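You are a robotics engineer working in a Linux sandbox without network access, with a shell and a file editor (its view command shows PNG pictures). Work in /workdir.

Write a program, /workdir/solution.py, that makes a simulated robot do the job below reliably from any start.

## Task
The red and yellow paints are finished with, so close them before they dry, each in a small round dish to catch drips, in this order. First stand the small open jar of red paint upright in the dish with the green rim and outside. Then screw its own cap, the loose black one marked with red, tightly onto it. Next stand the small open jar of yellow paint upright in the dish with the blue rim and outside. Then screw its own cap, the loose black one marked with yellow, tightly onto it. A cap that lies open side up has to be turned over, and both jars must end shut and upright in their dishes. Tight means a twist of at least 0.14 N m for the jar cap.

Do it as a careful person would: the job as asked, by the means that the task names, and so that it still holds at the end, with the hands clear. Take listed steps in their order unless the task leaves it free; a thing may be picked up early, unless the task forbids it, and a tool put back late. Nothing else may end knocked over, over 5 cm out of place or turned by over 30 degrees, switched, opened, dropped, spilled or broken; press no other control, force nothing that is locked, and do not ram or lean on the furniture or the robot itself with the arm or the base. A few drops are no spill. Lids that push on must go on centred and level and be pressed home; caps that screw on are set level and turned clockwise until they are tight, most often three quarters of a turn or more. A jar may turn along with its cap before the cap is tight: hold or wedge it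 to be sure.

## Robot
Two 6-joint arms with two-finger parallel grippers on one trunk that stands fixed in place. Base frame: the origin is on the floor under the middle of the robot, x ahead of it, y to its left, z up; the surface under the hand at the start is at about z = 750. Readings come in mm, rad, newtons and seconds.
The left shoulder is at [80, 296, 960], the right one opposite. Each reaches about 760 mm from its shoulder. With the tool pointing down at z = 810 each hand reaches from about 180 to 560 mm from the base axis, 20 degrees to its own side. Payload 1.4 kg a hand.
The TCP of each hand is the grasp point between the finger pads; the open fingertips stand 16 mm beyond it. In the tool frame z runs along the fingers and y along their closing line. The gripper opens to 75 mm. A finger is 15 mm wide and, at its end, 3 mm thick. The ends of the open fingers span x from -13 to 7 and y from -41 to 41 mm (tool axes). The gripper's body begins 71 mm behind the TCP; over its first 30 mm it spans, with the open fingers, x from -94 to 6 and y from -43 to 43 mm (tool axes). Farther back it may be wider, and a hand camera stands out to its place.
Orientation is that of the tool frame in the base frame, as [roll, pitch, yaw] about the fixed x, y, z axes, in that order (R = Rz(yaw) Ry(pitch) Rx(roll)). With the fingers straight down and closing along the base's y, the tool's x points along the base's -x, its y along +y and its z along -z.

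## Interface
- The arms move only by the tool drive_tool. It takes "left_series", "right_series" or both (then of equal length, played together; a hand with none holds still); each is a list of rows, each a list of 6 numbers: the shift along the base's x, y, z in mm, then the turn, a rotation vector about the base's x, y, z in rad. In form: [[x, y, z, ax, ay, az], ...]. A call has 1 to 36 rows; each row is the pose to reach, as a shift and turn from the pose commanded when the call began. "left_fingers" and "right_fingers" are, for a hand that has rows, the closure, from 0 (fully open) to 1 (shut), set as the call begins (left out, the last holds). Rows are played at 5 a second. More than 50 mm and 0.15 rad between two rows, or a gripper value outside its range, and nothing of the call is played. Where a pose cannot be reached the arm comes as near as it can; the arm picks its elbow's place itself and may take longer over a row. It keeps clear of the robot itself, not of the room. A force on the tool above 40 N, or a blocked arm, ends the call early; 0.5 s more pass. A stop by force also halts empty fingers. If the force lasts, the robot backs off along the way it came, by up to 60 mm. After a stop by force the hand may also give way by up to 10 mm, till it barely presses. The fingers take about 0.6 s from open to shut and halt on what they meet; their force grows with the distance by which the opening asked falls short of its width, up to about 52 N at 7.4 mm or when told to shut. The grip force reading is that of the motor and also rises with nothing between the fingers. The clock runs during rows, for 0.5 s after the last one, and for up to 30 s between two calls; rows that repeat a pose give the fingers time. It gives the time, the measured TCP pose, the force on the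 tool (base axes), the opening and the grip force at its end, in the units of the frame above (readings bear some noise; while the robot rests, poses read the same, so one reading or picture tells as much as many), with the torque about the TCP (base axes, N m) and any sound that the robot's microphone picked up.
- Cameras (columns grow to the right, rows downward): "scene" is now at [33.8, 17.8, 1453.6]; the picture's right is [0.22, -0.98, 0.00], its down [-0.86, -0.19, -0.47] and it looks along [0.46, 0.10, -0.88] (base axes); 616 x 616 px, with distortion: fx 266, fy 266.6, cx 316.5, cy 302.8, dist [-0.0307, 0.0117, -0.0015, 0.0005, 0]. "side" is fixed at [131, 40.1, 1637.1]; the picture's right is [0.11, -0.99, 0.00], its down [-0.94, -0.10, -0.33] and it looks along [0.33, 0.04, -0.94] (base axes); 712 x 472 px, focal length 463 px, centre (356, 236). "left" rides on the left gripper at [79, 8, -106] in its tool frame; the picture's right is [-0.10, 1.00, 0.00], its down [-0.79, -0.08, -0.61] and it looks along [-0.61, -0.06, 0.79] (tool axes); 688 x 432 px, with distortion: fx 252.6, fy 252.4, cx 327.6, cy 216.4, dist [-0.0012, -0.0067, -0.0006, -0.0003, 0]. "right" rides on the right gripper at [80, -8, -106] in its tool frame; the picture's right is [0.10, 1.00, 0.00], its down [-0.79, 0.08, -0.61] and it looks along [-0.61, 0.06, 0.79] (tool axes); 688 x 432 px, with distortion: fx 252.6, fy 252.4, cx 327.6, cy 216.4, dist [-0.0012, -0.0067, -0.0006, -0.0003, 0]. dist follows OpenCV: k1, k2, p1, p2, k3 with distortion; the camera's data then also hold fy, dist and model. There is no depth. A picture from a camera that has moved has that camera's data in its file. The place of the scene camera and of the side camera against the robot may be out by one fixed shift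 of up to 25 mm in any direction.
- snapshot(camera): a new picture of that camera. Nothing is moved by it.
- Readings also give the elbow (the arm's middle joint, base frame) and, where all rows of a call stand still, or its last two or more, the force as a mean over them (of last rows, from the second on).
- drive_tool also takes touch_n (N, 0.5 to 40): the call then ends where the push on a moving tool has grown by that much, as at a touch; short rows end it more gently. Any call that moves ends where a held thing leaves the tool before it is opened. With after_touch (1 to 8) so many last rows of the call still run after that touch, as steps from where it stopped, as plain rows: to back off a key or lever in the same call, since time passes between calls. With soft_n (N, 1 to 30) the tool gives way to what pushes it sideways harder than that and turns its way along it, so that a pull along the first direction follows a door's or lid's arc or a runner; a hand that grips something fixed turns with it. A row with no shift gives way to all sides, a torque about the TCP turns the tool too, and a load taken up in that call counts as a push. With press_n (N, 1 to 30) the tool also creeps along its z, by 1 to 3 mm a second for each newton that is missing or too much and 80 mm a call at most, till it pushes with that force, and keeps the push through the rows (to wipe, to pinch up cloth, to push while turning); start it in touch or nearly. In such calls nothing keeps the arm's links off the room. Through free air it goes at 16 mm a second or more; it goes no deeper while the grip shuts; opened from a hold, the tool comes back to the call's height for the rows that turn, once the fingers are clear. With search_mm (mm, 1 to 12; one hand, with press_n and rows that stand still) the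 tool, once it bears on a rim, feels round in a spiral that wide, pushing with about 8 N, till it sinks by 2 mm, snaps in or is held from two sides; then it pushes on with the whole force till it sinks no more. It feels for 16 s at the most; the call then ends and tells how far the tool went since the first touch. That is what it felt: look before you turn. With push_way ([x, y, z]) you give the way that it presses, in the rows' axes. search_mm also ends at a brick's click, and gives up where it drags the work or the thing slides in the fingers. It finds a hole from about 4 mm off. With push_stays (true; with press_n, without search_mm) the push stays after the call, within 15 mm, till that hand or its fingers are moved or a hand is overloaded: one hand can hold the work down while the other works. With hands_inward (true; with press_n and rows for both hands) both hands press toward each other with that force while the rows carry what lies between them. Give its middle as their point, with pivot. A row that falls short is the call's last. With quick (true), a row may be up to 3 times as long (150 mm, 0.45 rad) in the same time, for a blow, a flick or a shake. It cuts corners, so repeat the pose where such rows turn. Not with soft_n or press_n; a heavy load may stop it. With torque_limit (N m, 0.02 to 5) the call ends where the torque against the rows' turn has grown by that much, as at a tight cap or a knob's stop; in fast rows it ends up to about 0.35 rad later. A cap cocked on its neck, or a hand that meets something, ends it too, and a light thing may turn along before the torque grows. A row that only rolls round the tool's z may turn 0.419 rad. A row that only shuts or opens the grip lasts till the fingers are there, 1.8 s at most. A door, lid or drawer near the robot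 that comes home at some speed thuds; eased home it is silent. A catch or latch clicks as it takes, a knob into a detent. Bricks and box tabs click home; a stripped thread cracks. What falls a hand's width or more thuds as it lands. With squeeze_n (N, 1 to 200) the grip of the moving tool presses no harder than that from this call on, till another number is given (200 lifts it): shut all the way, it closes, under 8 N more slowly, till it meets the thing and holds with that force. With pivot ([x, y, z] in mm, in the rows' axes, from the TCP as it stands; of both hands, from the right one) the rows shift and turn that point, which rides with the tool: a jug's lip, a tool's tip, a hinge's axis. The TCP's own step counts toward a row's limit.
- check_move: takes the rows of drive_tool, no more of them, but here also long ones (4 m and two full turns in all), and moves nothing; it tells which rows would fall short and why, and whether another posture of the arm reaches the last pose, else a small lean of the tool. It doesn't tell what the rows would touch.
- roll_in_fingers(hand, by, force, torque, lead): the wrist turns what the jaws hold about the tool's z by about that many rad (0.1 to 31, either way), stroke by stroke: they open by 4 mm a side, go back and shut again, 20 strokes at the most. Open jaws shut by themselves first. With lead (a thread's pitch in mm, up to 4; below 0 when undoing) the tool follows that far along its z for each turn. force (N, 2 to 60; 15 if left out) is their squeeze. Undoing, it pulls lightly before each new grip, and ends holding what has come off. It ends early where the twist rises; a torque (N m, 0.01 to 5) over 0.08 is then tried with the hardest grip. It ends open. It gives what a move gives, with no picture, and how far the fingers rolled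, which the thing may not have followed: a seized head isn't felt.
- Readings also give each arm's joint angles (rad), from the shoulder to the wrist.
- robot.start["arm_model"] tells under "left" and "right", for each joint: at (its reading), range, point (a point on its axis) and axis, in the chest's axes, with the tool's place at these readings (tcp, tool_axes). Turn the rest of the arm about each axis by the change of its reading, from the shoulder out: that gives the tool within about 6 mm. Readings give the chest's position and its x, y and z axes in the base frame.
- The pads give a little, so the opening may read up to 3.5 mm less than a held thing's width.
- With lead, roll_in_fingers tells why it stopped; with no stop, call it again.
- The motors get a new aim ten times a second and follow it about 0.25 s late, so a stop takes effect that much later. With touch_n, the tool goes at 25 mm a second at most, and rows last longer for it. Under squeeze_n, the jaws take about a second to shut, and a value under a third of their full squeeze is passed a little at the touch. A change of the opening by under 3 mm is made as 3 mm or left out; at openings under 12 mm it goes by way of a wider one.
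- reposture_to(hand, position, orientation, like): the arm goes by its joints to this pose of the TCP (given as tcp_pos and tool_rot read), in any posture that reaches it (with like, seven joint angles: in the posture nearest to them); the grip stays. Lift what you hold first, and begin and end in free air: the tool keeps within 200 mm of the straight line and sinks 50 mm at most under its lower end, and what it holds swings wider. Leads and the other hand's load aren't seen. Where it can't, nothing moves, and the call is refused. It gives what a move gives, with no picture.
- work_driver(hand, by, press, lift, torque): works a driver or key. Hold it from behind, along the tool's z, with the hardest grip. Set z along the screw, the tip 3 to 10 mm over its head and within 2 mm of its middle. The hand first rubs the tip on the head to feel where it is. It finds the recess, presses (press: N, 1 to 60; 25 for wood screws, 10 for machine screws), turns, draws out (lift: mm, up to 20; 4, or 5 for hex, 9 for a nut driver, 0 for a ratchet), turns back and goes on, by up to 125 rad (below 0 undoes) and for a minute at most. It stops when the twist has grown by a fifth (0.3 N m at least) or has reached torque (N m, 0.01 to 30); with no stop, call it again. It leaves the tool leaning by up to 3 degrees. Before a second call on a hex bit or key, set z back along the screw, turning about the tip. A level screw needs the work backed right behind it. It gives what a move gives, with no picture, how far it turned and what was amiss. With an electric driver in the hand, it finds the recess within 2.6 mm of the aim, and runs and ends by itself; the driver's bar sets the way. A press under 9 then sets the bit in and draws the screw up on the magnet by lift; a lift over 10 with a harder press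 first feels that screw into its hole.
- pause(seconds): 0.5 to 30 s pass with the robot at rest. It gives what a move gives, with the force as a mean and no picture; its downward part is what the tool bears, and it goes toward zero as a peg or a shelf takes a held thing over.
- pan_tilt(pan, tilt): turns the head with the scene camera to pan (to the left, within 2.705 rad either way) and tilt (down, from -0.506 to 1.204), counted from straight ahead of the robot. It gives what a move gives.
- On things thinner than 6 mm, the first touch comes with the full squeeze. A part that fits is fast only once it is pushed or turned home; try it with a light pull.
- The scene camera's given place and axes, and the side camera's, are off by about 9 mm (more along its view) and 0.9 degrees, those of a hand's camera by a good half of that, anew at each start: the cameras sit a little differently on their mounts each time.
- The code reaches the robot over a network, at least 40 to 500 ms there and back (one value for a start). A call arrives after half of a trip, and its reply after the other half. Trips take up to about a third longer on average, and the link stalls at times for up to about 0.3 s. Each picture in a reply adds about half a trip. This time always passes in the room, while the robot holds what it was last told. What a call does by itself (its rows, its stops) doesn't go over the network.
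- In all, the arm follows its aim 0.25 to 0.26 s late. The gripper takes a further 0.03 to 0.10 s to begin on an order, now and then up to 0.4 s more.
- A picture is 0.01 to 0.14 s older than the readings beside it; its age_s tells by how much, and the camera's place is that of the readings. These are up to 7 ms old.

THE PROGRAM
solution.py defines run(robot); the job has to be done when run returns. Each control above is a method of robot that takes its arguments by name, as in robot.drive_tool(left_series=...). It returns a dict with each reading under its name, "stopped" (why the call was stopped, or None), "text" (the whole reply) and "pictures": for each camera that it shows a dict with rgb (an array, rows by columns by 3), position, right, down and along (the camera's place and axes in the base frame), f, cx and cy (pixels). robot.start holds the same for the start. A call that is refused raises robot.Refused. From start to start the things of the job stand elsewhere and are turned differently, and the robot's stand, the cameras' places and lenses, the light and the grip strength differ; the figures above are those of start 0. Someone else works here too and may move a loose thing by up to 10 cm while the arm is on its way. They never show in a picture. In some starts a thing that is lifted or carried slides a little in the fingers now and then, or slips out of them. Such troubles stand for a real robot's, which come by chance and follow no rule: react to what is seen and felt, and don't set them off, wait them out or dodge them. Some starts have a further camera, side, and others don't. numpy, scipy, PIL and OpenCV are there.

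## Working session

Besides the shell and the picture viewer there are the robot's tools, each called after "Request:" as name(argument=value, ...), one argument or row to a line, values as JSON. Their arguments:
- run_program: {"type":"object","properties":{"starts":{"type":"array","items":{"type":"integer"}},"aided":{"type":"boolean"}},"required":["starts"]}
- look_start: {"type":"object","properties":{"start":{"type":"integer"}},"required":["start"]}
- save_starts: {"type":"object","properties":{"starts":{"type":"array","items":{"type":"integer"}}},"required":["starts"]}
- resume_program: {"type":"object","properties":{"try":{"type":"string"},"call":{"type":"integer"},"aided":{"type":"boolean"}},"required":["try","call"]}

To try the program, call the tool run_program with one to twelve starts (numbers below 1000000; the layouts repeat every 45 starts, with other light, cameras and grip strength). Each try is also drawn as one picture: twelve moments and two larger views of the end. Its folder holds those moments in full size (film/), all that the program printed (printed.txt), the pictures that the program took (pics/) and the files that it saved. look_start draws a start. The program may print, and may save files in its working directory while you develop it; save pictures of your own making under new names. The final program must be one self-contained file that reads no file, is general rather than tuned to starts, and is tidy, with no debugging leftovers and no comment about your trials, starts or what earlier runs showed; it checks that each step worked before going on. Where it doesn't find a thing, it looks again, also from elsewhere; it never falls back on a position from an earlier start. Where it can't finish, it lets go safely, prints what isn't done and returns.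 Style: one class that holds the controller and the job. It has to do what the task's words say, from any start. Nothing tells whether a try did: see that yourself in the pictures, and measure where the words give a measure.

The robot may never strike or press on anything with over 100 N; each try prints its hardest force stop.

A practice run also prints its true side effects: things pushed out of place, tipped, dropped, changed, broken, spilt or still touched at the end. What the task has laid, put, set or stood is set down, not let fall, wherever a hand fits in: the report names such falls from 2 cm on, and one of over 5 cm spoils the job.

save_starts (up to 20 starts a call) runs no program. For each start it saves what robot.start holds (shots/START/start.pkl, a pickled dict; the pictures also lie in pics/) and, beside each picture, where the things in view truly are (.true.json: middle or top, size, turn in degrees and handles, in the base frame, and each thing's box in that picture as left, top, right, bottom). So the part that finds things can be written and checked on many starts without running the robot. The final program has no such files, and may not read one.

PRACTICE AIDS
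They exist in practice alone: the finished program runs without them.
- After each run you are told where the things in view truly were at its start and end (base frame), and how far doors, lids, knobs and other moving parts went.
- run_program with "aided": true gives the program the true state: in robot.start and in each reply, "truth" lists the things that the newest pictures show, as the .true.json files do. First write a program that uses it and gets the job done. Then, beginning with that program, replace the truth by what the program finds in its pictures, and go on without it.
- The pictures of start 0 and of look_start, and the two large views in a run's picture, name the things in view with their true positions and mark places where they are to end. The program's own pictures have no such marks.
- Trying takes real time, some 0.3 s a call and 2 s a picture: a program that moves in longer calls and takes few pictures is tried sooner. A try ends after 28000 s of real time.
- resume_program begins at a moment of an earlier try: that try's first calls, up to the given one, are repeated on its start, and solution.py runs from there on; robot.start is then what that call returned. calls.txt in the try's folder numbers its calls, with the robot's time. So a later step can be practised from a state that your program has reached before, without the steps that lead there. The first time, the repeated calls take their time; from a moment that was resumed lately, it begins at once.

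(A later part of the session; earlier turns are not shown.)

```bash
cd /workdir && ls && wc -l src/*.py && cat src/a_head.py
```

```text
__pycache__
ba.py
ba0.pkl
ba10.pkl
base.py
blob.py
blob2.py
blob_.py
cr.py
e1.py
e2.py
e3.py
e4.py
e5.py
e6.py
ed.py
feas.py
feas2.py
feas3.py
fing.py
fitk.py
fk2.py
ho.py
jr.py
js.py
kin.py
l2.sh
l3.sh
lab.py
lay.py
lg.sh
main.py
mk.sh
mont.py
off1.py
ortho.py
ov.py
pics
pj.py
pk.py
pl.py
pl2.py
pl3.py
py
rect.py
rows.pkl
runs
shots
sides.pkl
solution.py
spots.py
src
src_old
start0
stub.py
t1.py
t10.py
t11.py
t12.py
t13.py
t14.py
t15.py
t16.py
t17.py
t18.py
t19.py
t2.py
t20.py
t21.py
t22.py
t3.py
t4.py
t5.py
t6.py
t7.py
t8.py
t9.py
tips.py
v
vd.py
x.py
  370 src/a_head.py
  265 src/b_arm.py
  308 src/c_see.py
  223 src/d_hold.py
   96 src/dev.py
  184 src/e_screw.py
   54 src/f_job.py
 1500 total
"""Stand the red and the yellow paint jar in their dishes and screw their caps on.

Lengths are in mm, angles in rad unless a name says degrees, all in the base frame.
The arms' readings are corrected with the paint spots on the table, which the
hand cameras map at the start and use as landmarks from then on.
"""
from contextlib import suppress
from functools import partial
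from types import SimpleNamespace

import cv2
import numpy as np
from scipy import ndimage
from scipy.optimize import least_squares
from scipy.spatial.transform import Rotation

PAINTS = (("red", "green"), ("yellow", "blue"))     # paint and the colour of its dish
TRIES = 3
SIDE = {"left": 1.0, "right": -1.0}
JOINTS = [0, 1, 3, 4, 5, 6]
UP = np.array([0.0, 0.0, 1.0])

TABLE = 750.0
JAR_R, JAR_H, NECK_R, MOUTH_R, SHOULDER_H = 16.0, 36.0, 14.2, 12.0, 26.0
CAP_R, CAP_H, LABEL_R = 15.7, 11.7, 11.45
CAP_LOOSE, CAP_HOME = 29.7, 27.0                    # of the cap's rim over the jar's foot
DISH_R, DISH_H, DISH_FLOOR = 42.0, 30.0, 8.0

SIZES = {"jar": (JAR_R, JAR_H + 3), "cap": (CAP_R, CAP_H), "dish": (DISH_R, DISH_H)}
TIP_HEIGHT = {"jar": 11.0, "cap": 2.0}              # of the fingertips over the foot of what they hold

OPEN, AJAR = 75.0, 46.0
TIGHT = 0.14                                        # N m
FOOTHOLD = 0.005                                    # N m that a jar's foot holds in its dish for each N, at least
LIGHT_PUSH, HARD_PUSH = 15.0, 30.0                  # N on the cap, which keep the jar from turning along
MOST_LAG = 65.0                                     # of the tool behind its command; much more counts as blocked
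HOVER = 70.0
JAR_LEANS, CAP_LEANS = (0, 15, 25, 35, 40, 45, 50), (30, 35, 40, 45, 50)    # degrees
GRIP = np.array([0.0, 0.0, 9.0])                    # a held thing's axis runs through this point of the tool
FINGER_MARK = np.array([6.6, 38.5, 8.3])            # where an open finger looks 10 px wide
LEAST_BEND = 0.54                                   # of an elbow; straighter, its friction reads as a large force
TRUNK_R = (140.0, 215.0)                            # from the robot's axis: never clear of it, always clear
PLAY = np.array([3.0, 14.0, 7.0, 5.0, 4.0, 4.0]) * 1e-3      # lag of each joint by friction
STIFFNESS = np.array([70.0, 65.0, 68.0, 9.5, 9.5, 9.0])       # N m a rad
STEP = np.array([1.2, 1.5, 2.0, 2.5, 2.5, 6.0]) * 1e-3        # least joint move worth asking for

# x, y (towards the hand's own side), z, heading and lean in degrees
SURVEY = ((330, 200, 950, 0, 0), (400, 160, 890, 45, 0), (380, 120, 900, -70, 0),
          (450, 70, 900, -60, 30), (560, 40, 890, -5, 40), (540, 130, 900, -20, 25))
PARK = (230, 400, 980, 0, 0)
# Hooking a cap onto the neck: its tilt in degrees, and how far the lowest point of its rim is outside of
# the neck and under the neck's top. The light jar is drawn along and so centres itself in the cap.
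HOOK = ((20, 5, -4), (20, 5, 3), (20, -1.5, 3), (14, -4.5, 3), (4, -9, 3), (0, -10, 4.5), (0, -9, 11))
POSTURES = {"down": (0.4, 0.8, 1.6, 0.4, 1.57, 0.0), "give": (0.2, 1.1, 1.2, 1.0, 0.55, 1.4),
            "take": (0.45, 1.0, 1.75, -0.9, 0.7, 1.35)}


class Setback(Exception):
    """A step did not work out; it may be tried again."""


# ---------------------------------------------------------------- geometry

def turn(vector):
    return Rotation.from_rotvec(vector).as_matrix()


def turn_between(to, start):
    return Rotation.from_matrix(to @ start.T).as_rotvec()


def unit(v):
    return v / np.linalg.norm(v, axis=-1, keepdims=True)


def wrap(angle):
    return (angle + np.pi) % (2 * np.pi) - np.pi


def ramp(x, zero, one):
    return np.clip((x - zero) / (one - zero), 0, 1)


def tool_turn(heading, lean=0.0):
    """Fingers down, then leaning towards the heading, with the camera behind them."""
    return turn(heading * UP) @ turn([0, -lean, 0]) @ np.diag([-1.0, 1.0, -1.0])


def grip_pose(foot, heading, lean, tip_height):
    """The tool's pose for holding an upright thing that stands on this foot."""
    R = tool_turn(heading, lean)
    return foot + (tip_height + 7 * (abs(np.sin(lean)) + np.cos(lean))) * UP - R @ GRIP, R


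def ring(radius, height, first=0, last=345, count=24):
    a = np.radians(np.linspace(first, last, count))
    return np.c_[radius * np.cos(a), radius * np.sin(a), np.full(count, float(height))]


def square(middle, half):
    return middle[0] + np.array([-half, half + 1]), middle[1] + np.array([-half, half + 1])


def finger_points(width):
    """Points on the outside of both fingers, in the tool frame."""
    points = []
    for z, back, thick in ((16, -8, 2), (8, -16, 3.5), (0, -24, 5), (-8, -32, 7), (-16, -40, 9),
                           (-28, -56, 15), (-42, -86, 26)):
        points += [[x, side * (width / 2 + t), z] for x in np.linspace(7, back, 4)
                   for t in (0, thick) for side in (1, -1)]
    return np.array(points)


def hand_points(width, camera):
    """Points on the outside of the whole hand, in the tool frame."""
    half = max(45, width / 2 + 28)
    body = [[x, y, z] for x in (7, -44, -94) for y in (-half, 0, half) for z in (-50, -75)]
    stalk = [[x, camera[1], -110] for x in (0, 20, 40, 60)]
    lens = [84, camera[1], -110] + 16 * np.r_[np.eye(3), -np.eye(3)]
    wrist = [ring(r, z, 0, 315, 8) + [-44, 0, 0] for r, z in ((30, -130), (45, -180), (45, -250))]
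    return np.vstack([finger_points(width), body, stalk, lens, *wrist])


def clearance(points, posts):
    """The distance from each point to the nearest of some upright posts (x, y, radius, top)."""
    beside = np.linalg.norm(points[:, None, :2] - posts[:, :2], axis=2) - posts[:, 2]
    return np.maximum(beside, points[:, None, 2] - posts[:, 3]).min(1, initial=np.inf)


# ---------------------------------------------------------------- pictures

def make_view(camera, picture):
    axes = np.array([picture["right"], picture["down"], picture["along"]]).T
    matrix = np.array([[picture["f"], 0, picture["cx"]],
                       [0, picture.get("fy", picture["f"]), picture["cy"]], [0, 0, 1.0]])
    rgb = picture["rgb"].astype(np.float32)
    return SimpleNamespace(camera=camera, rgb=cv2.GaussianBlur(rgb, (0, 0), 0.6), matrix=matrix,
                           dist=np.array(picture.get("dist", np.zeros(5)), float),
                           p=np.array(picture["position"], float),
                           R=Rotation.from_matrix(axes).as_matrix(),
                           free=np.ones(rgb.shape[:2], np.float32), maps=None, joints=None)


def project(view, points):
    c = (points - view.p) @ view.R
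    depth = np.maximum(c[..., 2], 1e-3)
    x, y = c[..., 0] / depth, c[..., 1] / depth
    k1, k2, p1, p2, k3 = view.dist
    r2 = np.minimum(x * x + y * y, 3.5)
    gain = 1 + r2 * (k1 + r2 * (k2 + r2 * k3))
    x, y = (x * gain + 2 * p1 * x * y + p2 * (r2 + 2 * x * x),
            y * gain + 2 * p2 * x * y + p1 * (r2 + 2 * y * y))
    m = view.matrix
    return np.stack([m[0, 2] + m[0, 0] * x, m[1, 2] + m[1, 1] * y], -1)


def sample(image, pixels):
    """The image at pixels of shape (rows, columns, 2); zero outside of it."""
    pixels = np.clip(pixels, -9, 9999).astype(np.float32)
    return cv2.remap(image, pixels[..., 0], pixels[..., 1], cv2.INTER_LINEAR)


def table_grid(step, xs=(150, 850), ys=(-480, 480)):
    x, y = np.meshgrid(np.arange(*xs, step), np.arange(*ys, step), indexing="ij")
    return np.dstack([x, y, np.full(x.shape, TABLE)])


def log_colour(rgb):
    """Red over green, green over blue and brightness, as logarithms."""
    log = np.log(rgb + 8)
    return np.stack([log[..., 0] - log[..., 1], log[..., 1] - log[..., 2], log.mean(-1)], -1)


def colour_maps(view):
    """How much each pixel looks like each colour, judged against the table's wood."""
    if view.maps is not None:
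        return view.maps
    colour = log_colour(view.rgb)
    pixels = project(view, table_grid(8.0))
    top = sample(colour, pixels)[sample(view.free, pixels) > 0.99]
    top = top[top[:, 2] > 4.3]
    wood = np.array([0.17, 0.25, 5.1])
    if len(top) > 50:
        warmth = top[:, 0] + top[:, 1]
        wood = np.median(top[warmth >= np.percentile(warmth, 45)], axis=0)
    a, b, light = np.moveaxis(colour - (wood - [0.17, 0.26, 0]).astype(np.float32), -1, 0)
    hue, strength = np.arctan2(b, a), np.hypot(a, b)

    def tint(middle, half, least):
        return ramp(np.abs(wrap(hue - middle)), half + 0.12, half) * ramp(strength, least, 1.5 * least)

    dark = ramp(light, -0.55, -1.05)
    off_wood = np.hypot(a - 0.55 * np.clip(0.55 * a + 0.84 * b, 0, 0.4),
                        b - 0.84 * np.clip(0.55 * a + 0.84 * b, 0, 0.4))
    maps = {"red": tint(0.03, 0.3, 0.35), "yellow": tint(1.42, 0.22, 0.38),
            "green": tint(2.6, 0.6, 0.1), "blue": tint(-2.1, 0.7, 0.06),
            "dark": dark, "black": dark * ramp(strength, 0.6, 0.4),
            "pale": ramp(strength, 0.26, 0.16) * (1 - dark),
            "wood": tint(0.98, 0.25, 0.15) * ramp(strength, 0.6, 0.5) * ramp(light, -0.8, -0.5),
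            "thing": np.maximum(dark, ramp(off_wood, 0.08, 0.18))}
    view.maps = {name: m.astype(np.float32) for name, m in maps.items()}
    return view.maps


def find_spots(view):
    """The paint spots in a view: their rays in the camera's axes, and their hues."""
    grid = table_grid(1.0, (120, 900), (-520, 520))
    pixels, way = project(view, grid), grid - view.p
    depth, drop = way @ view.R[:, 2], view.p[2] - TABLE
    usable = ((sample(view.free, pixels) > 0.99) & (depth > 10)
              & (depth ** 2 < 6 * view.matrix[0, 0] * drop) & (np.linalg.norm(way, axis=2) < 4.5 * drop))
    usable = cv2.erode(usable.astype(np.uint8), np.ones((25, 25)), borderValue=0) > 0
    colour = cv2.GaussianBlur(log_colour(sample(view.rgb, pixels)) * np.float32([1, 0.6, 0.25]), (0, 0), 1.5)
    ground = cv2.medianBlur(cv2.medianBlur(colour[::3, ::3].copy(), 5)[::2, ::2].copy(), 5)
    ground = cv2.warpAffine(cv2.GaussianBlur(ground, (0, 0), 0.6), np.float32([[6, 0, 0], [0, 6, 0]]),
                            colour.shape[1::-1], borderMode=cv2.BORDER_REPLICATE)
    odd = colour - ground
    size, chroma = np.linalg.norm(odd, axis=2), np.linalg.norm(odd[..., :2], axis=2)
    peaks = ((chroma == cv2.dilate(chroma, np.ones((9, 9)))) & (chroma > 0.03) & (chroma < 0.45)
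             & usable & (ground[..., 2] > 1.0))
    across = np.mgrid[-12:13, -12:13]
    places, hues = [], []
    for i, j in zip(*np.nonzero(peaks)):
        patch, peak = np.s_[i - 12:i + 13, j - 12:j + 13], chroma[i, j]
        share = odd[patch][..., :2] @ odd[i, j, :2] / peak ** 2
        labels = ndimage.label(share > 0.5)[0]
        spot = labels == labels[12, 12]
        if np.hypot(*across)[spot].max() > 11.5 or spot.sum() < 8:
            continue
        around = ndimage.binary_dilation(spot, iterations=7) & ~ndimage.binary_dilation(spot, iterations=4)
        if (np.percentile(size[patch][around], 85) > min(0.035, 0.55 * peak)
                or size[patch][spot].max() > 2 * peak + 0.02):
            continue
        weight = np.minimum(share - 0.5, 0.3) * spot
        places.append(grid[i, j] + [*((across * weight).sum((1, 2)) / weight.sum()), 0])
        hues.append(np.arctan2(odd[i, j, 1], odd[i, j, 0]))
    return unit(np.reshape(places, (-1, 3)) - view.p) @ view.R, np.array(hues)


def finger_mark(grey, guess):
    """The pixel in the middle of a dark fingertip where it is 10 px wide, or None."""
    u, v = np.round(guess).astype(int)
    patch = grey[v - 30:v + 35, u - 32:u + 33]
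    labels = ndimage.label(patch < 0.5 * (np.percentile(patch, 3) + np.median(patch[:20])))[0]
    if not labels[-1].any():
        return None
    finger = labels == np.bincount(labels[-1][labels[-1] > 0]).argmax()
    slope, cuts = np.gradient(patch, axis=1), []
    for row, line in enumerate(finger):
        columns = np.nonzero(line)[0]
        if 6 <= len(columns) <= 15 and columns[0] > 3 and columns[-1] < len(line) - 4:
            edges = []
            for first, sign in ((columns[0] - 2, -1), (columns[-1] - 1, 1)):
                k = first + np.argmax(sign * slope[row, first:first + 4])
                a, b, c = sign * slope[row, k - 1:k + 2]
                edges.append(k + 0.5 * (a - c) / min(a - 2 * b + c, -1e-6))
            cuts.append([row, edges[1] - edges[0], np.mean(edges)])
    if len(cuts) < 6:
        return None
    rows, widths, middles = np.array(cuts).T
    taper = np.polyfit(rows, widths, 1)
    if not 0.5 < taper[0] < 1.2 or np.std(widths - np.polyval(taper, rows)) > 0.5:
        return None
    row = (10 - taper[1]) / taper[0]
    return np.array([np.polyval(np.polyfit(rows, middles, 1), row) + u - 32, row + v - 30])


def facing(view, feet, points):
    """Points about each foot, with their x axis towards the camera."""
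    ahead = unit((view.p - feet) * [1, 1, 0] + [1e-6, 0, 0])
    return feet[:, None] + points @ np.stack([ahead, np.cross(UP, ahead), np.broadcast_to(UP, ahead.shape)], 1)


def probe(view, name, feet, points):
    """Mean of a colour map at points about each foot; nan where most are hidden or out of the picture."""
    pixels = project(view, facing(view, feet, points))
    free = sample(view.free, pixels)
    mean = (sample(colour_maps(view)[name], pixels) * free).sum(1) / np.maximum(free.sum(1), 1e-6)
    return np.where(free.mean(1) > 0.6, mean, np.nan)


def likeness(view, kind, colour, feet):
    """From 0 to 1: how much the view looks as if such a thing stood on each foot."""
    def share(name, *rings):
        return probe(view, name, feet, np.vstack(rings))

    if kind == "jar":
        rim = share(colour, ring(13, JAR_H), ring(10.5, JAR_H, 90, 270, 9), ring(14, JAR_H - 4, -60, 60, 7))
        beyond = share(colour, ring(18, JAR_H, 90, 270, 13))
        return rim * (1 - 0.8 * beyond) * (1 - share("black", ring(15, JAR_H - 9, -60, 60, 9)))
    if kind == "cap":
        wall = share("dark", ring(14.5, CAP_H), *(ring(CAP_R, h, -60, 60, 9) for h in (3, 7)))
        beyond = share("dark", ring(19.5, CAP_H, 90, 270, 13), ring(21, 0, -70, 70, 9))
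        top = share(colour, ring(3, CAP_H, 0, 300, 6), ring(7, CAP_H, 0, 330, 12), ring(10, CAP_H))
        black = share("black", ring(CAP_R, 6, -60, 60, 9))
        return wall * (1 - 0.8 * beyond) * ramp(top, 0.03, 0.3) * ramp(black, 0.1, 0.5)
    inside = share("pale", ring(37, DISH_H), ring(31, DISH_H))
    wall = np.nan_to_num(share(colour, ring(DISH_R - 0.5, DISH_H - 2, -75, 75, 15)))
    return inside * (1 - share("pale", ring(46, DISH_H)) * (1 - 0.7 * wall))


def joint_likeness(views, kind, colour, feet):
    """The likeness over all the views that show each foot."""
    scores = np.array([likeness(view, kind, colour, feet) for view in views])
    return np.nansum(scores, axis=0) / np.maximum(np.isfinite(scores).sum(0), 1)


def circle_edges(view, centre, axis, arcs):
    """Points and tangents of arcs (radius, height, first, last) about an axis; 0 degrees faces the camera."""
    side = unit(np.cross(axis, view.p - centre))
    axes = np.array([np.cross(side, axis), side, axis])
    points = np.vstack([ring(r, h, a, b, int((b - a) / 6) + 1) for r, h, a, b in arcs])
    return points @ axes, np.cross(UP, points) @ axes


def fit_edges(view, centre, points, tangents, ways, reach, darker=None):
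    """Slide a contour about a centre along the given ways till it lies on the picture's edges.

    darker is +1 or -1 for each point if its inner or outer side is known to be the darker.
    Returns the centre and the share of the contour that lies on an edge.
    """
    pixels = project(view, centre + points)
    along = unit(project(view, centre + points + 0.01 * tangents) - pixels)
    normals = np.c_[along[:, 1], -along[:, 0]]
    outward = project(view, centre + 1.05 * points) - pixels
    normals *= np.where((normals * outward).sum(1) < 0, -0.9, 0.9)[:, None]
    free = sample(view.free, pixels[None])[0]
    ways = np.array(ways, float)
    for span in (reach, reach / 4, reach / 16):
        steps = np.stack(np.meshgrid(*[np.linspace(-span, span, 13)] * len(ways)), -1).reshape(-1, len(ways))
        centres = centre + steps @ ways
        pixels = project(view, centres[:, None] + points)
        change = sample(view.rgb, pixels + normals) - sample(view.rgb, pixels - normals)
        edge = np.linalg.norm(change, axis=2) if darker is None else np.maximum(change.sum(2) * darker, 0) / 1.7
        scores = (np.sqrt(edge + 4) * free).sum(1)
        centre = centres[scores.argmax()]
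    return centre, ((edge[scores.argmax()] > 15) * free).sum() / len(free)


def sharpen(view, kind, foot):
    """The exact foot of a thing that stands near the given one."""
    level = np.eye(3)[:2]
    if kind == "jar":
        arcs = [(MOUTH_R, 0, 0, 354), (NECK_R, 0, 90, 270)]
        top = foot + JAR_H * UP
        return fit_edges(view, top, *circle_edges(view, top, UP, arcs), level, 3)[0] - JAR_H * UP
    if kind == "cap":
        arcs = [(CAP_R, CAP_H / 2, 85, 275), (CAP_R, -CAP_H / 2, -85, 85)]
        middle = foot + CAP_H / 2 * UP
        return fit_edges(view, middle, *circle_edges(view, middle, UP, arcs), level, 3, 1)[0] - CAP_H / 2 * UP
    top = foot + DISH_H * UP
    arcs = [(DISH_R - 1.5, 0, 0, 354), (DISH_R, 0, 90, 270)]
    return fit_edges(view, top, *circle_edges(view, top, UP, arcs), level, 4)[0] - DISH_H * UP


def shows_label(view, foot):
    """Whether the cap on this foot has its closed side up; else its dark inner wall shows at the far side."""
    def brightness(*rings):
        pixels = project(view, facing(view, foot[None], np.vstack(rings)))
        return np.median(sample(view.rgb, pixels).max(2))

    far = brightness(*(ring(radius, CAP_H, 150, 210, 7) for radius in (9, 10)))
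    return far > 0.6 * brightness(*(ring(radius, CAP_H, -90, 90, 13) for radius in (3, 6, 9)))


def bareness(views, feet):
    """From 0 to 1: how much of the table about each foot looks like bare wood."""
    disc = np.vstack([ring(6, 0, 0, 300, 6), ring(13, 0, 0, 330, 12), ring(20, 0)])
    shares = np.array([probe(view, "wood", feet, disc) for view in views])
    return np.nansum(shares, axis=0) / np.maximum(np.isfinite(shares).sum(0), 1)
```

```bash
cd /workdir && cat src/b_arm.py
```

```text
class PaintCloser:
    """The controller of both arms and the job that they do."""

    def __init__(self, robot):
        self.robot = robot
        self.reading = robot.start
        self.arms = {hand: self.make_arm(hand) for hand in SIDE}
        self.spots, self.hues = np.zeros((0, 3)), np.zeros(0)
        self.lift = 0.0             # how much higher the arms stand over the table than they are told to
        self.scene_pose = None
        self.things = {}            # (kind, colour): the middle of its foot
        self.clutter = np.zeros((0, 4))
        self.bare = np.zeros((0, 3))

    # ------------------------------------------------------------ the arms' model

    def make_arm(self, hand):
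        start = self.robot.start
        model, chest = start["arm_model"][hand], np.array(start["chest position"])
        p, R = self.read_pose(hand)
        camera = make_view(hand, start["pictures"][hand])
        told = ((camera.p - p) @ R, R.T @ camera.R)
        at, limits = np.array(model["at"])[JOINTS], np.array(model["range"])[JOINTS]
        limits[2, 0] = LEAST_BEND
        return SimpleNamespace(
            at=at, limits=limits, points=np.array(model["point"])[JOINTS] + chest,
            axes=unit(np.array(model["axis"])[JOINTS]), tcp=np.array(model["tcp"]) + chest,
            tool=Rotation.from_matrix(np.array(model["tool_axes"]).T).as_matrix(),
            told_mount=told, mount=told, zero=np.zeros(6), fixes=[], fix_weights=None,
            joints=at.copy(), aim=at.copy(), aim_pose=(p, R), lag=np.array([-PLAY, PLAY]),
            strain=np.zeros(6), width=OPEN, load=None)

    def read_pose(self, hand):
        return (np.array(self.reading[hand + "_tcp_pos"]),
                Rotation.from_euler("xyz", self.reading[hand + "_tool_rot"]).as_matrix())

    def chain(self, hand, joints):
        """The tool's place, axes and Jacobian by the arm's plain model."""
        arm = self.arms[hand]
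        R, shift, points, axes = np.eye(3), np.zeros(3), [], []
        for point, axis, step in zip(arm.points, arm.axes, turn(arm.axes * (joints - arm.at)[:, None])):
            points.append(R @ point + shift)
            axes.append(R @ axis)
            shift, R = shift + R @ (point - step @ point), R @ step
        p = R @ arm.tcp + shift
        return p, R @ arm.tool, np.vstack([np.cross(axes, p - points).T, np.transpose(axes)])

    def true_chain(self, hand, joints):
        """The same with the joints' true zeros and what the cameras found at postures like this."""
        arm = self.arms[hand]
        p, R, jacobian = self.chain(hand, joints + arm.zero)
        p = p + self.lift * UP
        if arm.fixes:
            fix = self.kinship(joints[None], np.array([f[0] for f in arm.fixes]))[0] @ arm.fix_weights
            p, R = p + fix[:3], turn(fix[3:]) @ R
        return p, R, jacobian

    @staticmethod
    def kinship(a, b):
        gap = (((a[:, None] - b) * [1, 1, 1, 0.7, 0.7, 0.4]) ** 2).sum(2)
        return np.exp(-gap / 0.5) + 0.3 * np.exp(-gap / 0.02)

    def add_fix(self, hand, joints, p, R):
        """Remember where the tool truly was at these joint readings; older finds count less."""
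        arm = self.arms[hand]
        model_p, model_R, _ = self.chain(hand, joints + arm.zero)
        arm.fixes.append((joints, np.r_[p - model_p - self.lift * UP, turn_between(R, model_R)]))
        postures, errors = (np.array(column) for column in zip(*arm.fixes))
        doubt = np.r_[np.full(len(postures) - 1, 0.2), 0.02]
        arm.fix_weights = np.linalg.solve(self.kinship(postures, postures) + np.diag(doubt), errors)

    def solve(self, hand, p, R, joints, chain=None):
        """The joint readings for a pose of the tool, near the given ones; None if it is out of reach."""
        limits, scale = self.arms[hand].limits, np.array([1, 1, 1, 200, 200, 200])
        for _ in range(40):
            at_p, at_R, jacobian = (chain or self.true_chain)(hand, joints)
            error = np.r_[p - at_p, turn_between(R, at_R)] * scale
            if np.linalg.norm(error) < 0.03:
                return joints
            jacobian = jacobian * scale[:, None]
            step = np.linalg.solve(jacobian.T @ jacobian + 20 * np.eye(6), jacobian.T @ error)
            joints = joints + step * min(1, 0.4 / np.abs(step).max())
            if chain is None:
                joints = np.clip(joints, limits[:, 0] + 0.04, limits[:, 1] - 0.04)
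        return None

    def posture(self, hand, p, R, like="down"):
        """The joint readings for a pose, elbow up, or None."""
        return self.solve(hand, p, R, np.array(POSTURES[like]))

    def spare(self, hand, p, R):
        """The angle that the arm has to spare at a pose; below zero if it is out of reach or meets the robot."""
        joints, limits = self.posture(hand, p, R), self.arms[hand].limits
        off_axis = np.linalg.norm((p + self.hand_points(hand, AJAR) @ R.T)[:, :2], axis=1).min()
        if joints is None or off_axis < TRUNK_R[0]:
            return -1.0
        if off_axis < TRUNK_R[1] or joints[0] > 1.1 or joints[2] > 2.3:
            nearer = self.solve(hand, p - 12 * unit(p * [1, 1, 0]), R, joints)
            if nearer is None:
                return -1.0
            rows = self.rows(hand, np.linspace(self.arms[hand].aim, nearer, 4)[1:])
            if "short" in self.robot.check_move(**{hand + "_series": rows})["text"]:
                return -1.0
        return min((joints - limits[:, 0]).min(), (limits[:, 1] - joints).min()) - 0.08

    def pose(self, hand):
        return self.true_chain(hand, self.arms[hand].joints)[:2]

    def heading_to(self, hand, p):
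        """The heading of a place as seen from the hand's shoulder."""
        way = p - self.arms[hand].points[0]
        return np.arctan2(way[1], way[0])

    # ------------------------------------------------------------ moving

    def pace(self, hand, start, end):
        """How many rows at full speed a short way between two postures takes."""
        (start_p, start_R, _), (p, R, _) = self.chain(hand, start), self.chain(hand, end)
        return max(np.linalg.norm(p - start_p) / 32, np.linalg.norm(turn_between(R, start_R)) / 0.1)

    def rows(self, hand, aims):
        """Joint aims as shifts and turns from the pose that the tool was last told."""
        start_p, start_R = self.arms[hand].aim_pose
        return [[*map(float, p - start_p), *map(float, turn_between(R, start_R))]
                for p, R, _ in (self.chain(hand, aim) for aim in aims)]

    def send(self, hand, aims, **options):
        """Play joint aims as rows and take up the readings."""
        arm = self.arms[hand]
        aims = [a + share * (b - a) for a, b in zip([arm.aim] + aims, aims)
                for share in np.linspace(0, 1, 2 + int(0.75 * self.pace(hand, a, b)))[1:]]
        for first in range(0, len(aims), 36):
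            part = aims[first:first + 36]
            self.reading = self.robot.drive_tool(**{hand + "_series": self.rows(hand, part)}, **options)
            arm.aim, arm.aim_pose = part[-1], self.chain(hand, part[-1])[:2]
            self.read_joints(hand)
            stop = self.reading["stopped"]
            if stop:
                self.aim_afresh(hand)
                raise Setback(f"the {hand} arm {stop}")

    def read_joints(self, hand):
        for name, arm in self.arms.items():
            arm.width = self.reading[name + "_width"]
        rough = np.array(self.reading[hand + "_joint angles"])[JOINTS]
        exact = self.solve(hand, *self.read_pose(hand), rough, self.chain)
        self.arms[hand].joints = rough if exact is None else exact

    def aim_afresh(self, hand):
        """The arm is not where it was sent: command it to where it is."""
        arm, reading = self.arms[hand], self.reading
        arm.aim, arm.aim_pose, arm.strain = arm.joints, self.read_pose(hand), np.zeros(6)
        self.reading = self.robot.reposture_to(hand=hand, position=reading[hand + "_tcp_pos"],
                                               orientation=reading[hand + "_tool_rot"],
                                               like=reading[hand + "_joint angles"])
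        self.read_joints(hand)

    def give_up_move(self, hand):
        self.aim_afresh(hand)
        raise Setback(f"the {hand} arm does not get to its aim")

    def follow(self, hand, path, push=0.0, free=True, **options):
        """Lead the joints along a path, ahead of it by their friction and by what a push downwards needs.

        In free air, how far they trail tells their friction for the next time.
        """
        arm = self.arms[hand]
        expected, lead, aims = arm.joints, arm.aim - arm.strain, []
        way = np.zeros(6)
        for joints in path:
            moves = np.abs(joints - expected) > STEP
            way = np.where(moves, np.sign(joints - expected), way)
            lead = np.where(moves | (way * (joints - expected) > 0), joints + np.where(way > 0, arm.lag[1], arm.lag[0]), lead)
            expected = np.where(moves, joints, expected)
            arm.strain = -push / 1000 * self.true_chain(hand, joints)[2][2] / STIFFNESS
            aims.append(lead + arm.strain)
        self.send(hand, aims + aims[-1:], **options)
        if free:
            if np.abs(arm.aim - arm.joints).max() > 0.07:
                self.give_up_move(hand)
            for k, sign in enumerate((-1, 1)):
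                lag = sign * np.clip(sign * (arm.aim - arm.joints), -0.5 * PLAY, 3 * PLAY)
                arm.lag[k] += 0.4 * (way == sign) * (lag - arm.lag[k])

    @staticmethod
    def eased(length):
        """Shares of a way of so many rows at full speed, with a gentle start and end."""
        count = int(np.ceil(length + min(3, 2 * np.sqrt(length)) + 1e-6))
        speed = np.minimum(np.minimum(np.arange(1, count + 1), np.arange(count, 0, -1)), 4)
        return np.cumsum(speed) / speed.sum()

    def path(self, hand, poses):
        """The joints' path through poses of the tool."""
        path = [self.arms[hand].joints]
        for p, R in poses:
            path.append(self.solve(hand, p, R, path[-1]))
            if path[-1] is None:
                raise Setback(f"the {hand} arm cannot reach along its way")
        return path[1:]

    def line(self, hand, p, R, speed):
        """The joints' path for a straight way of the tool, at so many mm a row."""
        start_p, start_R = self.pose(hand)
        swing = turn_between(R, start_R)
        shares = self.eased(max(np.linalg.norm(p - start_p), 300 * np.linalg.norm(swing)) / speed)
        return self.path(hand, [(start_p + share * (p - start_p), turn(share * swing) @ start_R) for share in shares])

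    def move(self, hand, p, R=None, speed=25.0, within=None):
        """Move the tool straight to a true pose; with within, correct till it is that near."""
        R = self.pose(hand)[1] if R is None else R
        self.follow(hand, self.line(hand, p, R, speed))
        for _ in range(6 if within else 0):
            at_p, at_R = self.pose(hand)
            if np.linalg.norm(at_p - p) < within and np.linalg.norm(turn_between(R, at_R)) < 0.01 * within:
                break
            self.follow(hand, self.line(hand, p, R, speed))
        if within and np.linalg.norm(self.pose(hand)[0] - p) > 8:
            self.give_up_move(hand)

    def swing(self, hand, joints):
        """Go to a posture with all joints moving evenly."""
        start = self.arms[hand].joints
        stops = np.linspace(start, joints, 11)
        pace = max(self.pace(hand, a, b) for a, b in zip(stops, stops[1:]))
        self.follow(hand, [start + share * (joints - start) for share in self.eased(10 * pace)])

    def travel(self, hand, p, R, like="down"):
        """Go to a pose in free air, by way of higher ones if something stands between."""
        goal = self.posture(hand, p, R, like)
        if goal is None:
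            raise Setback(f"the {hand} arm cannot reach {np.round(p)}")
        start, (start_p, start_R) = self.arms[hand].joints, self.pose(hand)
        body, posts = self.hand_points(hand), self.posts()

        def room(joints):
            at_p, at_R, _ = self.true_chain(hand, joints)
            points = at_p + body @ at_R.T
            return min(clearance(points, posts).min(), points[:, 2].min() - TABLE)

        needed = min(25, room(start) - 3, room(goal) - 3)
        for rise in (0, 30, 60, 100):
            stops = [self.solve(hand, start_p + rise * UP, start_R, start), self.solve(hand, p + rise * UP, R, goal)]
            stops = [own if stop is None else stop for stop, own in zip(stops, (start, goal))]
            if all(room(stops[0] + share * (stops[1] - stops[0])) > needed for share in np.linspace(0, 1, 20)):
                break
        for joints in stops + [goal]:
            if np.abs(joints - self.arms[hand].joints).max() > 0.03:
                self.swing(hand, joints)

    def go_to(self, hand, station):
        x, y, z, heading, lean = station
        self.travel(hand, np.array([x, SIDE[hand] * y, z], float),
                    tool_turn(SIDE[hand] * np.radians(heading), np.radians(lean)))

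    def grip(self, hand, width, force=200):
        """Set the fingers' opening; at 0 they shut with this force. Returns the opening that they reach."""
        rows = 8 if width == 0 else 3
        self.send(hand, [self.arms[hand].aim] * rows, squeeze_n=force, **{hand + "_fingers": 1 - width / OPEN})
        return self.arms[hand].width

    def hand_points(self, hand, width=None):
        arm = self.arms[hand]
        return hand_points(arm.width if width is None else width, arm.mount[0])
```

```bash
cd /workdir && cat src/c_see.py
```

```text
    # ------------------------------------------------------------ where the cameras are

    def take(self, camera):
        """A new picture, with its camera placed by the arm's model or as it was mapped."""
        view = make_view(camera, self.robot.snapshot(camera=camera)["pictures"][camera])
        if camera not in SIDE:
            if self.scene_pose:
                view.p, view.R = self.scene_pose
            return view
        arm = self.arms[camera]
        R = view.R @ arm.told_mount[1].T
        joints = self.solve(camera, view.p - R @ arm.told_mount[0], R, arm.joints, self.chain)
        view.joints = arm.joints = arm.joints if joints is None else joints
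        view.p, view.R = self.camera_pose(camera, view.joints)
        self.hide_hand(view, arm.width)
        return view

    def camera_pose(self, hand, joints):
        p, R, _ = self.true_chain(hand, joints)
        place, axes = self.arms[hand].mount
        return p + R @ place, R @ axes

    def tool_view(self, view):
        """The same picture with its camera placed in the tool frame."""
        place, axes = self.arms[view.camera].mount
        return SimpleNamespace(**{**vars(view), "p": place, "R": axes, "free": np.ones_like(view.free)})

    def hide_hand(self, view, width):
        """Mask the fingers and what they hold."""
        own, fingers, load = self.tool_view(view), finger_points(width), self.arms[view.camera].load
        parts = [fingers[side * fingers[:, 1] >= 0] for side in (1, -1)]
        if load:
            radius, height = SIZES[load.name[0]]
            parts.append(load.foot + circle_edges(own, load.foot, load.axis,
                                                  [(radius, 0, 0, 354), (radius, height, 0, 354)])[0])
        hidden = np.zeros(view.free.shape, np.uint8)
        for part in parts:
            cv2.fillConvexPoly(hidden, cv2.convexHull(np.round(project(own, part)).astype(np.int32)), 1)
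        hidden[int(project(own, np.array([7.0, 0, -45]))[1]):] = 1
        view.free = 1 - cv2.dilate(hidden, np.ones((5, 5))).astype(np.float32)

    def pair_spots(self, view, p, R, tolerance):
        """Which of a view's spots are which landmarks, if its camera is at this pose."""
        if not len(view.rays) or not len(self.spots):
            return np.zeros(0, int), np.zeros(0, int)
        gaps = np.linalg.norm(view.rays[:, None] - unit(self.spots - p) @ R, axis=2)
        gaps += np.abs(wrap(view.hues[:, None] - self.hues)) > 0.6
        own = np.nonzero(gaps.min(1) < tolerance)[0]
        return own, gaps.argmin(1)[own]

    def fit_camera(self, view, R, tolerances, doubt):
        """Fit a camera's pose to the landmarks, from the axes R on; doubt is that of the view's own pose.

        Returns the pose and how many spots agree with it.
        """
        x = np.r_[0, 0, 0, turn_between(R, view.R)]
        pivot = view.p + 130 * view.R[:, 2]

        def pose(x):
            return pivot + x[:3] + turn(x[3:]) @ (view.p - pivot), turn(x[3:]) @ view.R

        def errors(x):
            p, R = pose(x)
            reach = np.linalg.norm(self.spots[known] - p, axis=1, keepdims=True)
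            miss = ((self.spots[known] - p) / reach @ R - view.rays[own]) / np.hypot(0.001, 0.2 / reach)
            return np.r_[(miss / (1 + (miss ** 2).sum(1, keepdims=True) / 4) ** 0.35).ravel(),
                         x / np.repeat(doubt, 3)]

        x[:3] = (turn(x[3:]) - np.eye(3)) @ (pivot - view.p)
        for tolerance in tolerances:
            own, known = self.pair_spots(view, *pose(x), tolerance)
            x = least_squares(errors, x, x_scale=np.repeat([1, 0.005], 3), method="lm").x
        return *pose(x), len(self.pair_spots(view, *pose(x), 0.008)[0])

    def match_roughly(self, view):
        """Place a camera whose pose may be off by many degrees; True if enough spots agree."""
        seen, known = view.rays @ view.R.T, unit(self.spots - view.p)
        own, other = np.nonzero((np.linalg.norm(seen[:, None] - known, axis=2) < 0.28)
                                & (np.abs(wrap(view.hues[:, None] - self.hues)) < 0.5))
        seen, known = seen[own], known[other]
        guesses = [turn(b * spin) @ turn(np.cross(a, b)) for a, b in zip(seen, known)
                   for spin in np.arange(-0.15, 0.16, 0.03)]
        guesses.sort(key=lambda g: -np.exp(-((seen @ g.T - known) ** 2).sum(1) / 0.02 ** 2).sum())
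        fits = [self.fit_camera(view, g @ view.R, (0.035, 0.025, 0.015, 0.01), (20, 0.08)) for g in guesses[:8]]
        p, R, count = max(fits, key=lambda fit: fit[2], default=(None, None, 0))
        if count >= 7:
            view.p, view.R = p, R
        return count >= 7

    def add_spots(self, view):
        new = np.setdiff1d(np.arange(len(view.rays)), self.pair_spots(view, view.p, view.R, 0.025)[0])
        ways = view.rays[new] @ view.R.T
        self.spots = np.r_[self.spots, view.p + ways * (TABLE - view.p[2]) / ways[:, 2:]]
        self.hues = np.r_[self.hues, view.hues[new]]

    def find_mount(self, hand, views):
        """Place a hand's camera against its open fingertips."""
        own = self.tool_view(views[0])
        marks = FINGER_MARK * np.array([[1, 1, 1], [1, -1, 1]])
        for level in (70, 50, 100):
            grey = np.percentile([view.rgb.mean(2) for view in views], level, axis=0)
            pixels = [finger_mark(grey, guess) for guess in project(own, marks)]
            if all(pixel is not None for pixel in pixels):
                shift = least_squares(lambda d: (project(own, marks - d) - pixels).ravel(), np.zeros(3)).x
                self.arms[hand].mount = (own.p + shift, own.R)
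                return
        raise Setback(f"the {hand} camera does not show its fingertips clearly")

    def adjust(self, views, tolerance):
        """Fit the cameras, the landmarks, the joints' zeros and the cameras' tilts to each other."""
        pairs = [self.pair_spots(view, view.p, view.R, tolerance) for view in views]
        counts = np.bincount(np.concatenate([known for _, known in pairs]), minlength=len(self.spots))
        first_spot = 6 * len(views)
        first_arm = {"left": first_spot + 2 * len(counts), "right": first_spot + 2 * len(counts) + 9}
        size = first_arm["right"] + 10
        for _ in range(6):
            normal, slope = 1e-4 * np.eye(size), np.zeros(size)

            def add(error, columns, jacobian, doubt):
                error, jacobian = error / doubt, jacobian / np.reshape(doubt, (-1, 1))
                normal[np.ix_(columns, columns)] += jacobian.T @ jacobian
                slope[columns] += jacobian.T @ error

            for k, (view, (own, known)) in enumerate(zip(views, pairs)):
                columns = list(range(6 * k, 6 * k + 6))
                for ray, j in zip(view.rays[own] @ view.R.T, known):
                    reach = np.linalg.norm(self.spots[j] - view.p)
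                    way = (self.spots[j] - view.p) / reach
                    across = (np.eye(3) - np.outer(way, way)) / reach
                    add(way - ray, columns + [first_spot + 2 * j, first_spot + 2 * j + 1],
                        np.c_[-across, np.cross(np.eye(3), ray).T * -1, across[:, :2]],
                        np.hypot(0.001, np.linalg.norm(way - ray) / 1.5))
                if view.camera not in SIDE:
                    add(np.r_[view.p - view.told[0], turn_between(view.R, view.told[1])], columns,
                        np.eye(6), np.repeat([25, 0.03], 3))
                    continue
                arm, first = self.arms[view.camera], first_arm[view.camera]
                p, R = self.camera_pose(view.camera, view.joints)
                tcp, _, jacobian = self.true_chain(view.camera, view.joints)
                jacobian[:3] += np.cross(jacobian[3:].T, p - tcp).T
                tilt = np.r_[np.cross(R.T, p - tcp).T, R]
                add(np.r_[view.p - p, turn_between(view.R, R)], columns + list(range(first, first + 9)) + [size - 1],
                    np.c_[np.eye(6), -jacobian, -tilt, -np.eye(6)[2]], np.repeat([1.2, 0.005], 3))
            for hand, first in first_arm.items():
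                arm = self.arms[hand]
                add(np.r_[arm.zero, turn_between(arm.told_mount[1].T, arm.mount[1].T)], list(range(first, first + 9)),
                    np.eye(9), np.array([0.02, 0.02, 0.02, 0.06, 0.06, 0.06, 0.008, 0.008, 0.008]))
            add(np.array([self.lift]), [size - 1], np.eye(1), 5.0)

            step = -np.linalg.solve(normal, slope)
            for view, change in zip(views, step[:first_spot].reshape(-1, 6)):
                view.p, view.R = view.p + change[:3], turn(change[3:]) @ view.R
            self.spots[:, :2] += step[first_spot:first_arm["left"]].reshape(-1, 2)
            self.lift += step[-1]
            for hand, first in first_arm.items():
                arm = self.arms[hand]
                tilt = turn(arm.mount[1] @ step[first + 6:first + 9])
                anchor = FINGER_MARK * [1, 0, 1]
                arm.zero = arm.zero + step[first:first + 6]
                arm.mount = (anchor + tilt @ (arm.mount[0] - anchor), tilt @ arm.mount[1])
        self.spots, self.hues = self.spots[counts >= 2], self.hues[counts >= 2]

    def note_fix(self, view):
        place, axes = self.arms[view.camera].mount
        R = view.R @ axes.T
        self.add_fix(view.camera, view.joints, view.p - R @ place, R)

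    def map_table(self, scene, hand_views):
        """Map the table's spots and calibrate both arms by them; returns the views that were placed."""
        for hand, views in hand_views.items():
            self.find_mount(hand, views)
            for view in views:
                self.hide_hand(view, OPEN)
        views = [scene] + [view for views in hand_views.values() for view in views]
        for view in views:
            view.told = (view.p, view.R)
            view.rays, view.hues = find_spots(view)
        self.spots, self.hues = np.zeros((0, 3)), np.zeros(0)
        self.add_spots(scene)
        placed = [scene]
        for view in 2 * views[1:]:
            if not any(view is other for other in placed) and self.match_roughly(view):
                self.add_spots(view)
                placed.append(view)
        if any(sum(view.camera == hand for view in placed) < 3 for hand in SIDE):
            raise Setback("the hand cameras find too few landmarks on the table")
        self.adjust(placed, 0.02)
        for view in placed:
            view.rays, view.hues = find_spots(view)
            self.add_spots(view)
        self.adjust(placed, 0.012)
        self.adjust(placed, 0.006)
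        self.scene_pose = (scene.p, scene.R)
        for view in placed[1:]:
            self.note_fix(view)
        return placed

    def survey(self, shift):
        """Look over the table with all cameras, from stations shifted by so much; the arms end parked."""
        for hand in SIDE:
            self.go_to(hand, PARK)
            self.grip(hand, OPEN)
        self.robot.pan_tilt(pan=0.0, tilt=1.05)
        scene, hand_views = self.take("scene"), {hand: [] for hand in SIDE}
        for hand, views in hand_views.items():
            for station in SURVEY:
                self.go_to(hand, station + shift)
                views.append(self.look(hand) if self.scene_pose else self.take(hand))
            self.go_to(hand, PARK)
        if self.scene_pose:
            return [scene] + hand_views["left"] + hand_views["right"]
        return self.map_table(scene, hand_views)

    def look(self, hand):
        """A picture of a hand's camera, placed by the landmarks; it also corrects the arm's model."""
        view = self.take(hand)
        view.rays, view.hues = find_spots(view)
        p, R, view.agree = self.fit_camera(view, view.R, (0.035, 0.02, 0.01), (1.5, 0.008))
        if view.agree >= 3:
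            view.p, view.R = p, R
            self.note_fix(view)
        return view

    # ------------------------------------------------------------ where the things are

    @staticmethod
    def scan(views, kind, colour, xs, ys, height=TABLE, step=2.0):
        """The feet in a range, and how much the views look as if such a thing stood on each."""
        feet = table_grid(step, xs, ys).reshape(-1, 3) + (height - TABLE) * UP
        parts = np.array_split(feet, len(feet) // 5000 + 1)
        return feet, np.concatenate([joint_likeness(views, kind, colour, part) for part in parts])

    def find_near(self, view, kind, colour, foot, reach=12):
        """The exact foot of a thing near the given one, or None if the view does not show it there."""
        feet, scores = self.scan([view], kind, colour, *square(foot, reach), foot[2], 1.0)
        if scores.max() < 0.45:
            return None
        return sharpen(view, kind, feet[scores > 0.95 * scores.max()].mean(0))

    def find_within(self, views, kind, colour, xs=(190, 780), ys=(-360, 360), height=TABLE):
        """The foot of a thing wherever it is in a range, or None."""
        feet, scores = self.scan(views, kind, colour, xs, ys, height, 4.0 if kind == "dish" else 3.0)
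        found = []
        while scores.max() > 0.3 and len(found) < 4:
            foot = feet[scores.argmax()]
            scores[np.linalg.norm(feet - foot, axis=1) < (60 if kind == "dish" else 20)] = 0
            near, close = self.scan(views, kind, colour, *square(foot, 5), height, 1.0)
            foot, score = near[close > 0.97 * close.max()].mean(0), close.max()
            if kind == "dish":
                score *= self.dish_colour(views, colour, foot)
            found.append((score, foot))
        score, foot = max(found, key=lambda item: item[0], default=(0, None))
        return foot if score > 0.35 else None

    @staticmethod
    def dish_colour(views, colour, foot):
        """From 0 to 1: how clearly the dish at this foot has a rim and an outside of this colour."""
        outside = np.vstack([ring(DISH_R - 0.5, DISH_H), ring(DISH_R - 1, DISH_H - 4, -70, 70, 12),
                             ring(DISH_R - 3, DISH_H - 9, -70, 70, 12)])
        shares = {name: np.nan_to_num([probe(view, name, foot[None], outside)[0] for view in views]).max()
                  for _, name in PAINTS}
        return ramp(shares[colour], 0, 0.08) * shares[colour] / (sum(shares.values()) + 1e-6)

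    def map_clutter(self, views):
        """Thin posts wherever no view sees through to the table, other than at the things of the job."""
        grid = table_grid(4.0, (230, 800), (-450, 450))

        def filled(height):
            shown, clear = 0, 0
            for view in views:
                pixels = project(view, grid + height * UP)
                seen = sample(view.free, pixels) > 0.99
                thing = sample(cv2.dilate(colour_maps(view)["thing"], np.ones((3, 3))), pixels)
                shown, clear = shown + seen, clear + (seen & (thing < 0.4))
            cells = ndimage.binary_closing((shown >= 3) & (clear <= 0.15 * shown), np.ones((3, 3)))
            return ndimage.binary_opening(cells, np.ones((3, 3)))

        low, tall = filled(9), filled(29)
        tops = np.maximum(low * CAP_H, (tall | low & ndimage.binary_dilation(tall, iterations=4)) * (JAR_H + 3))
        for (kind, _), foot in self.things.items():
            tops[np.linalg.norm(grid - foot, axis=2) < SIZES[kind][0] + (15 if kind == "dish" else 4)] = 0
        self.clutter = np.c_[grid[tops > 0][:, :2], np.full((tops > 0).sum(), 1.5), TABLE + tops[tops > 0]]

    def posts(self, *but):
        """All that stands on the table as posts (x, y, radius, top), but for the given things."""
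        own = [[*foot[:2], SIZES[name[0]][0], foot[2] + SIZES[name[0]][1]]
               for name, foot in self.things.items() if name not in but]
        return np.r_[self.clutter, np.reshape(own, (-1, 4))]

    def take_stock(self, views):
        """Find the things of the job afresh, however far it has got, and all else that is in the way."""
        self.things = {}
        for paint, colour in PAINTS:
            dish, jar, cap = self.find_within(views, "dish", colour), None, None
            if dish is not None:
                inside = square(dish, 20)
                cap = self.find_within(views, "cap", paint, *inside, TABLE + DISH_FLOOR + CAP_HOME + 1)
                jar = (self.find_within(views, "jar", paint, *inside, TABLE + DISH_FLOOR) if cap is None
                       else cap - (CAP_HOME + 1) * UP)
            for name, foot in ((("dish", colour), dish), (("jar", paint), jar), (("cap", paint), cap)):
                if foot is None and name[0] != "dish":
                    foot = self.find_within(views, *name)
                if foot is not None:
                    self.things[name] = foot
        self.map_clutter(views)
        feet = table_grid(10.0, (260, 520), (-240, 241)).reshape(-1, 3)
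        self.bare = feet[bareness(views, feet) > 0.7]
```

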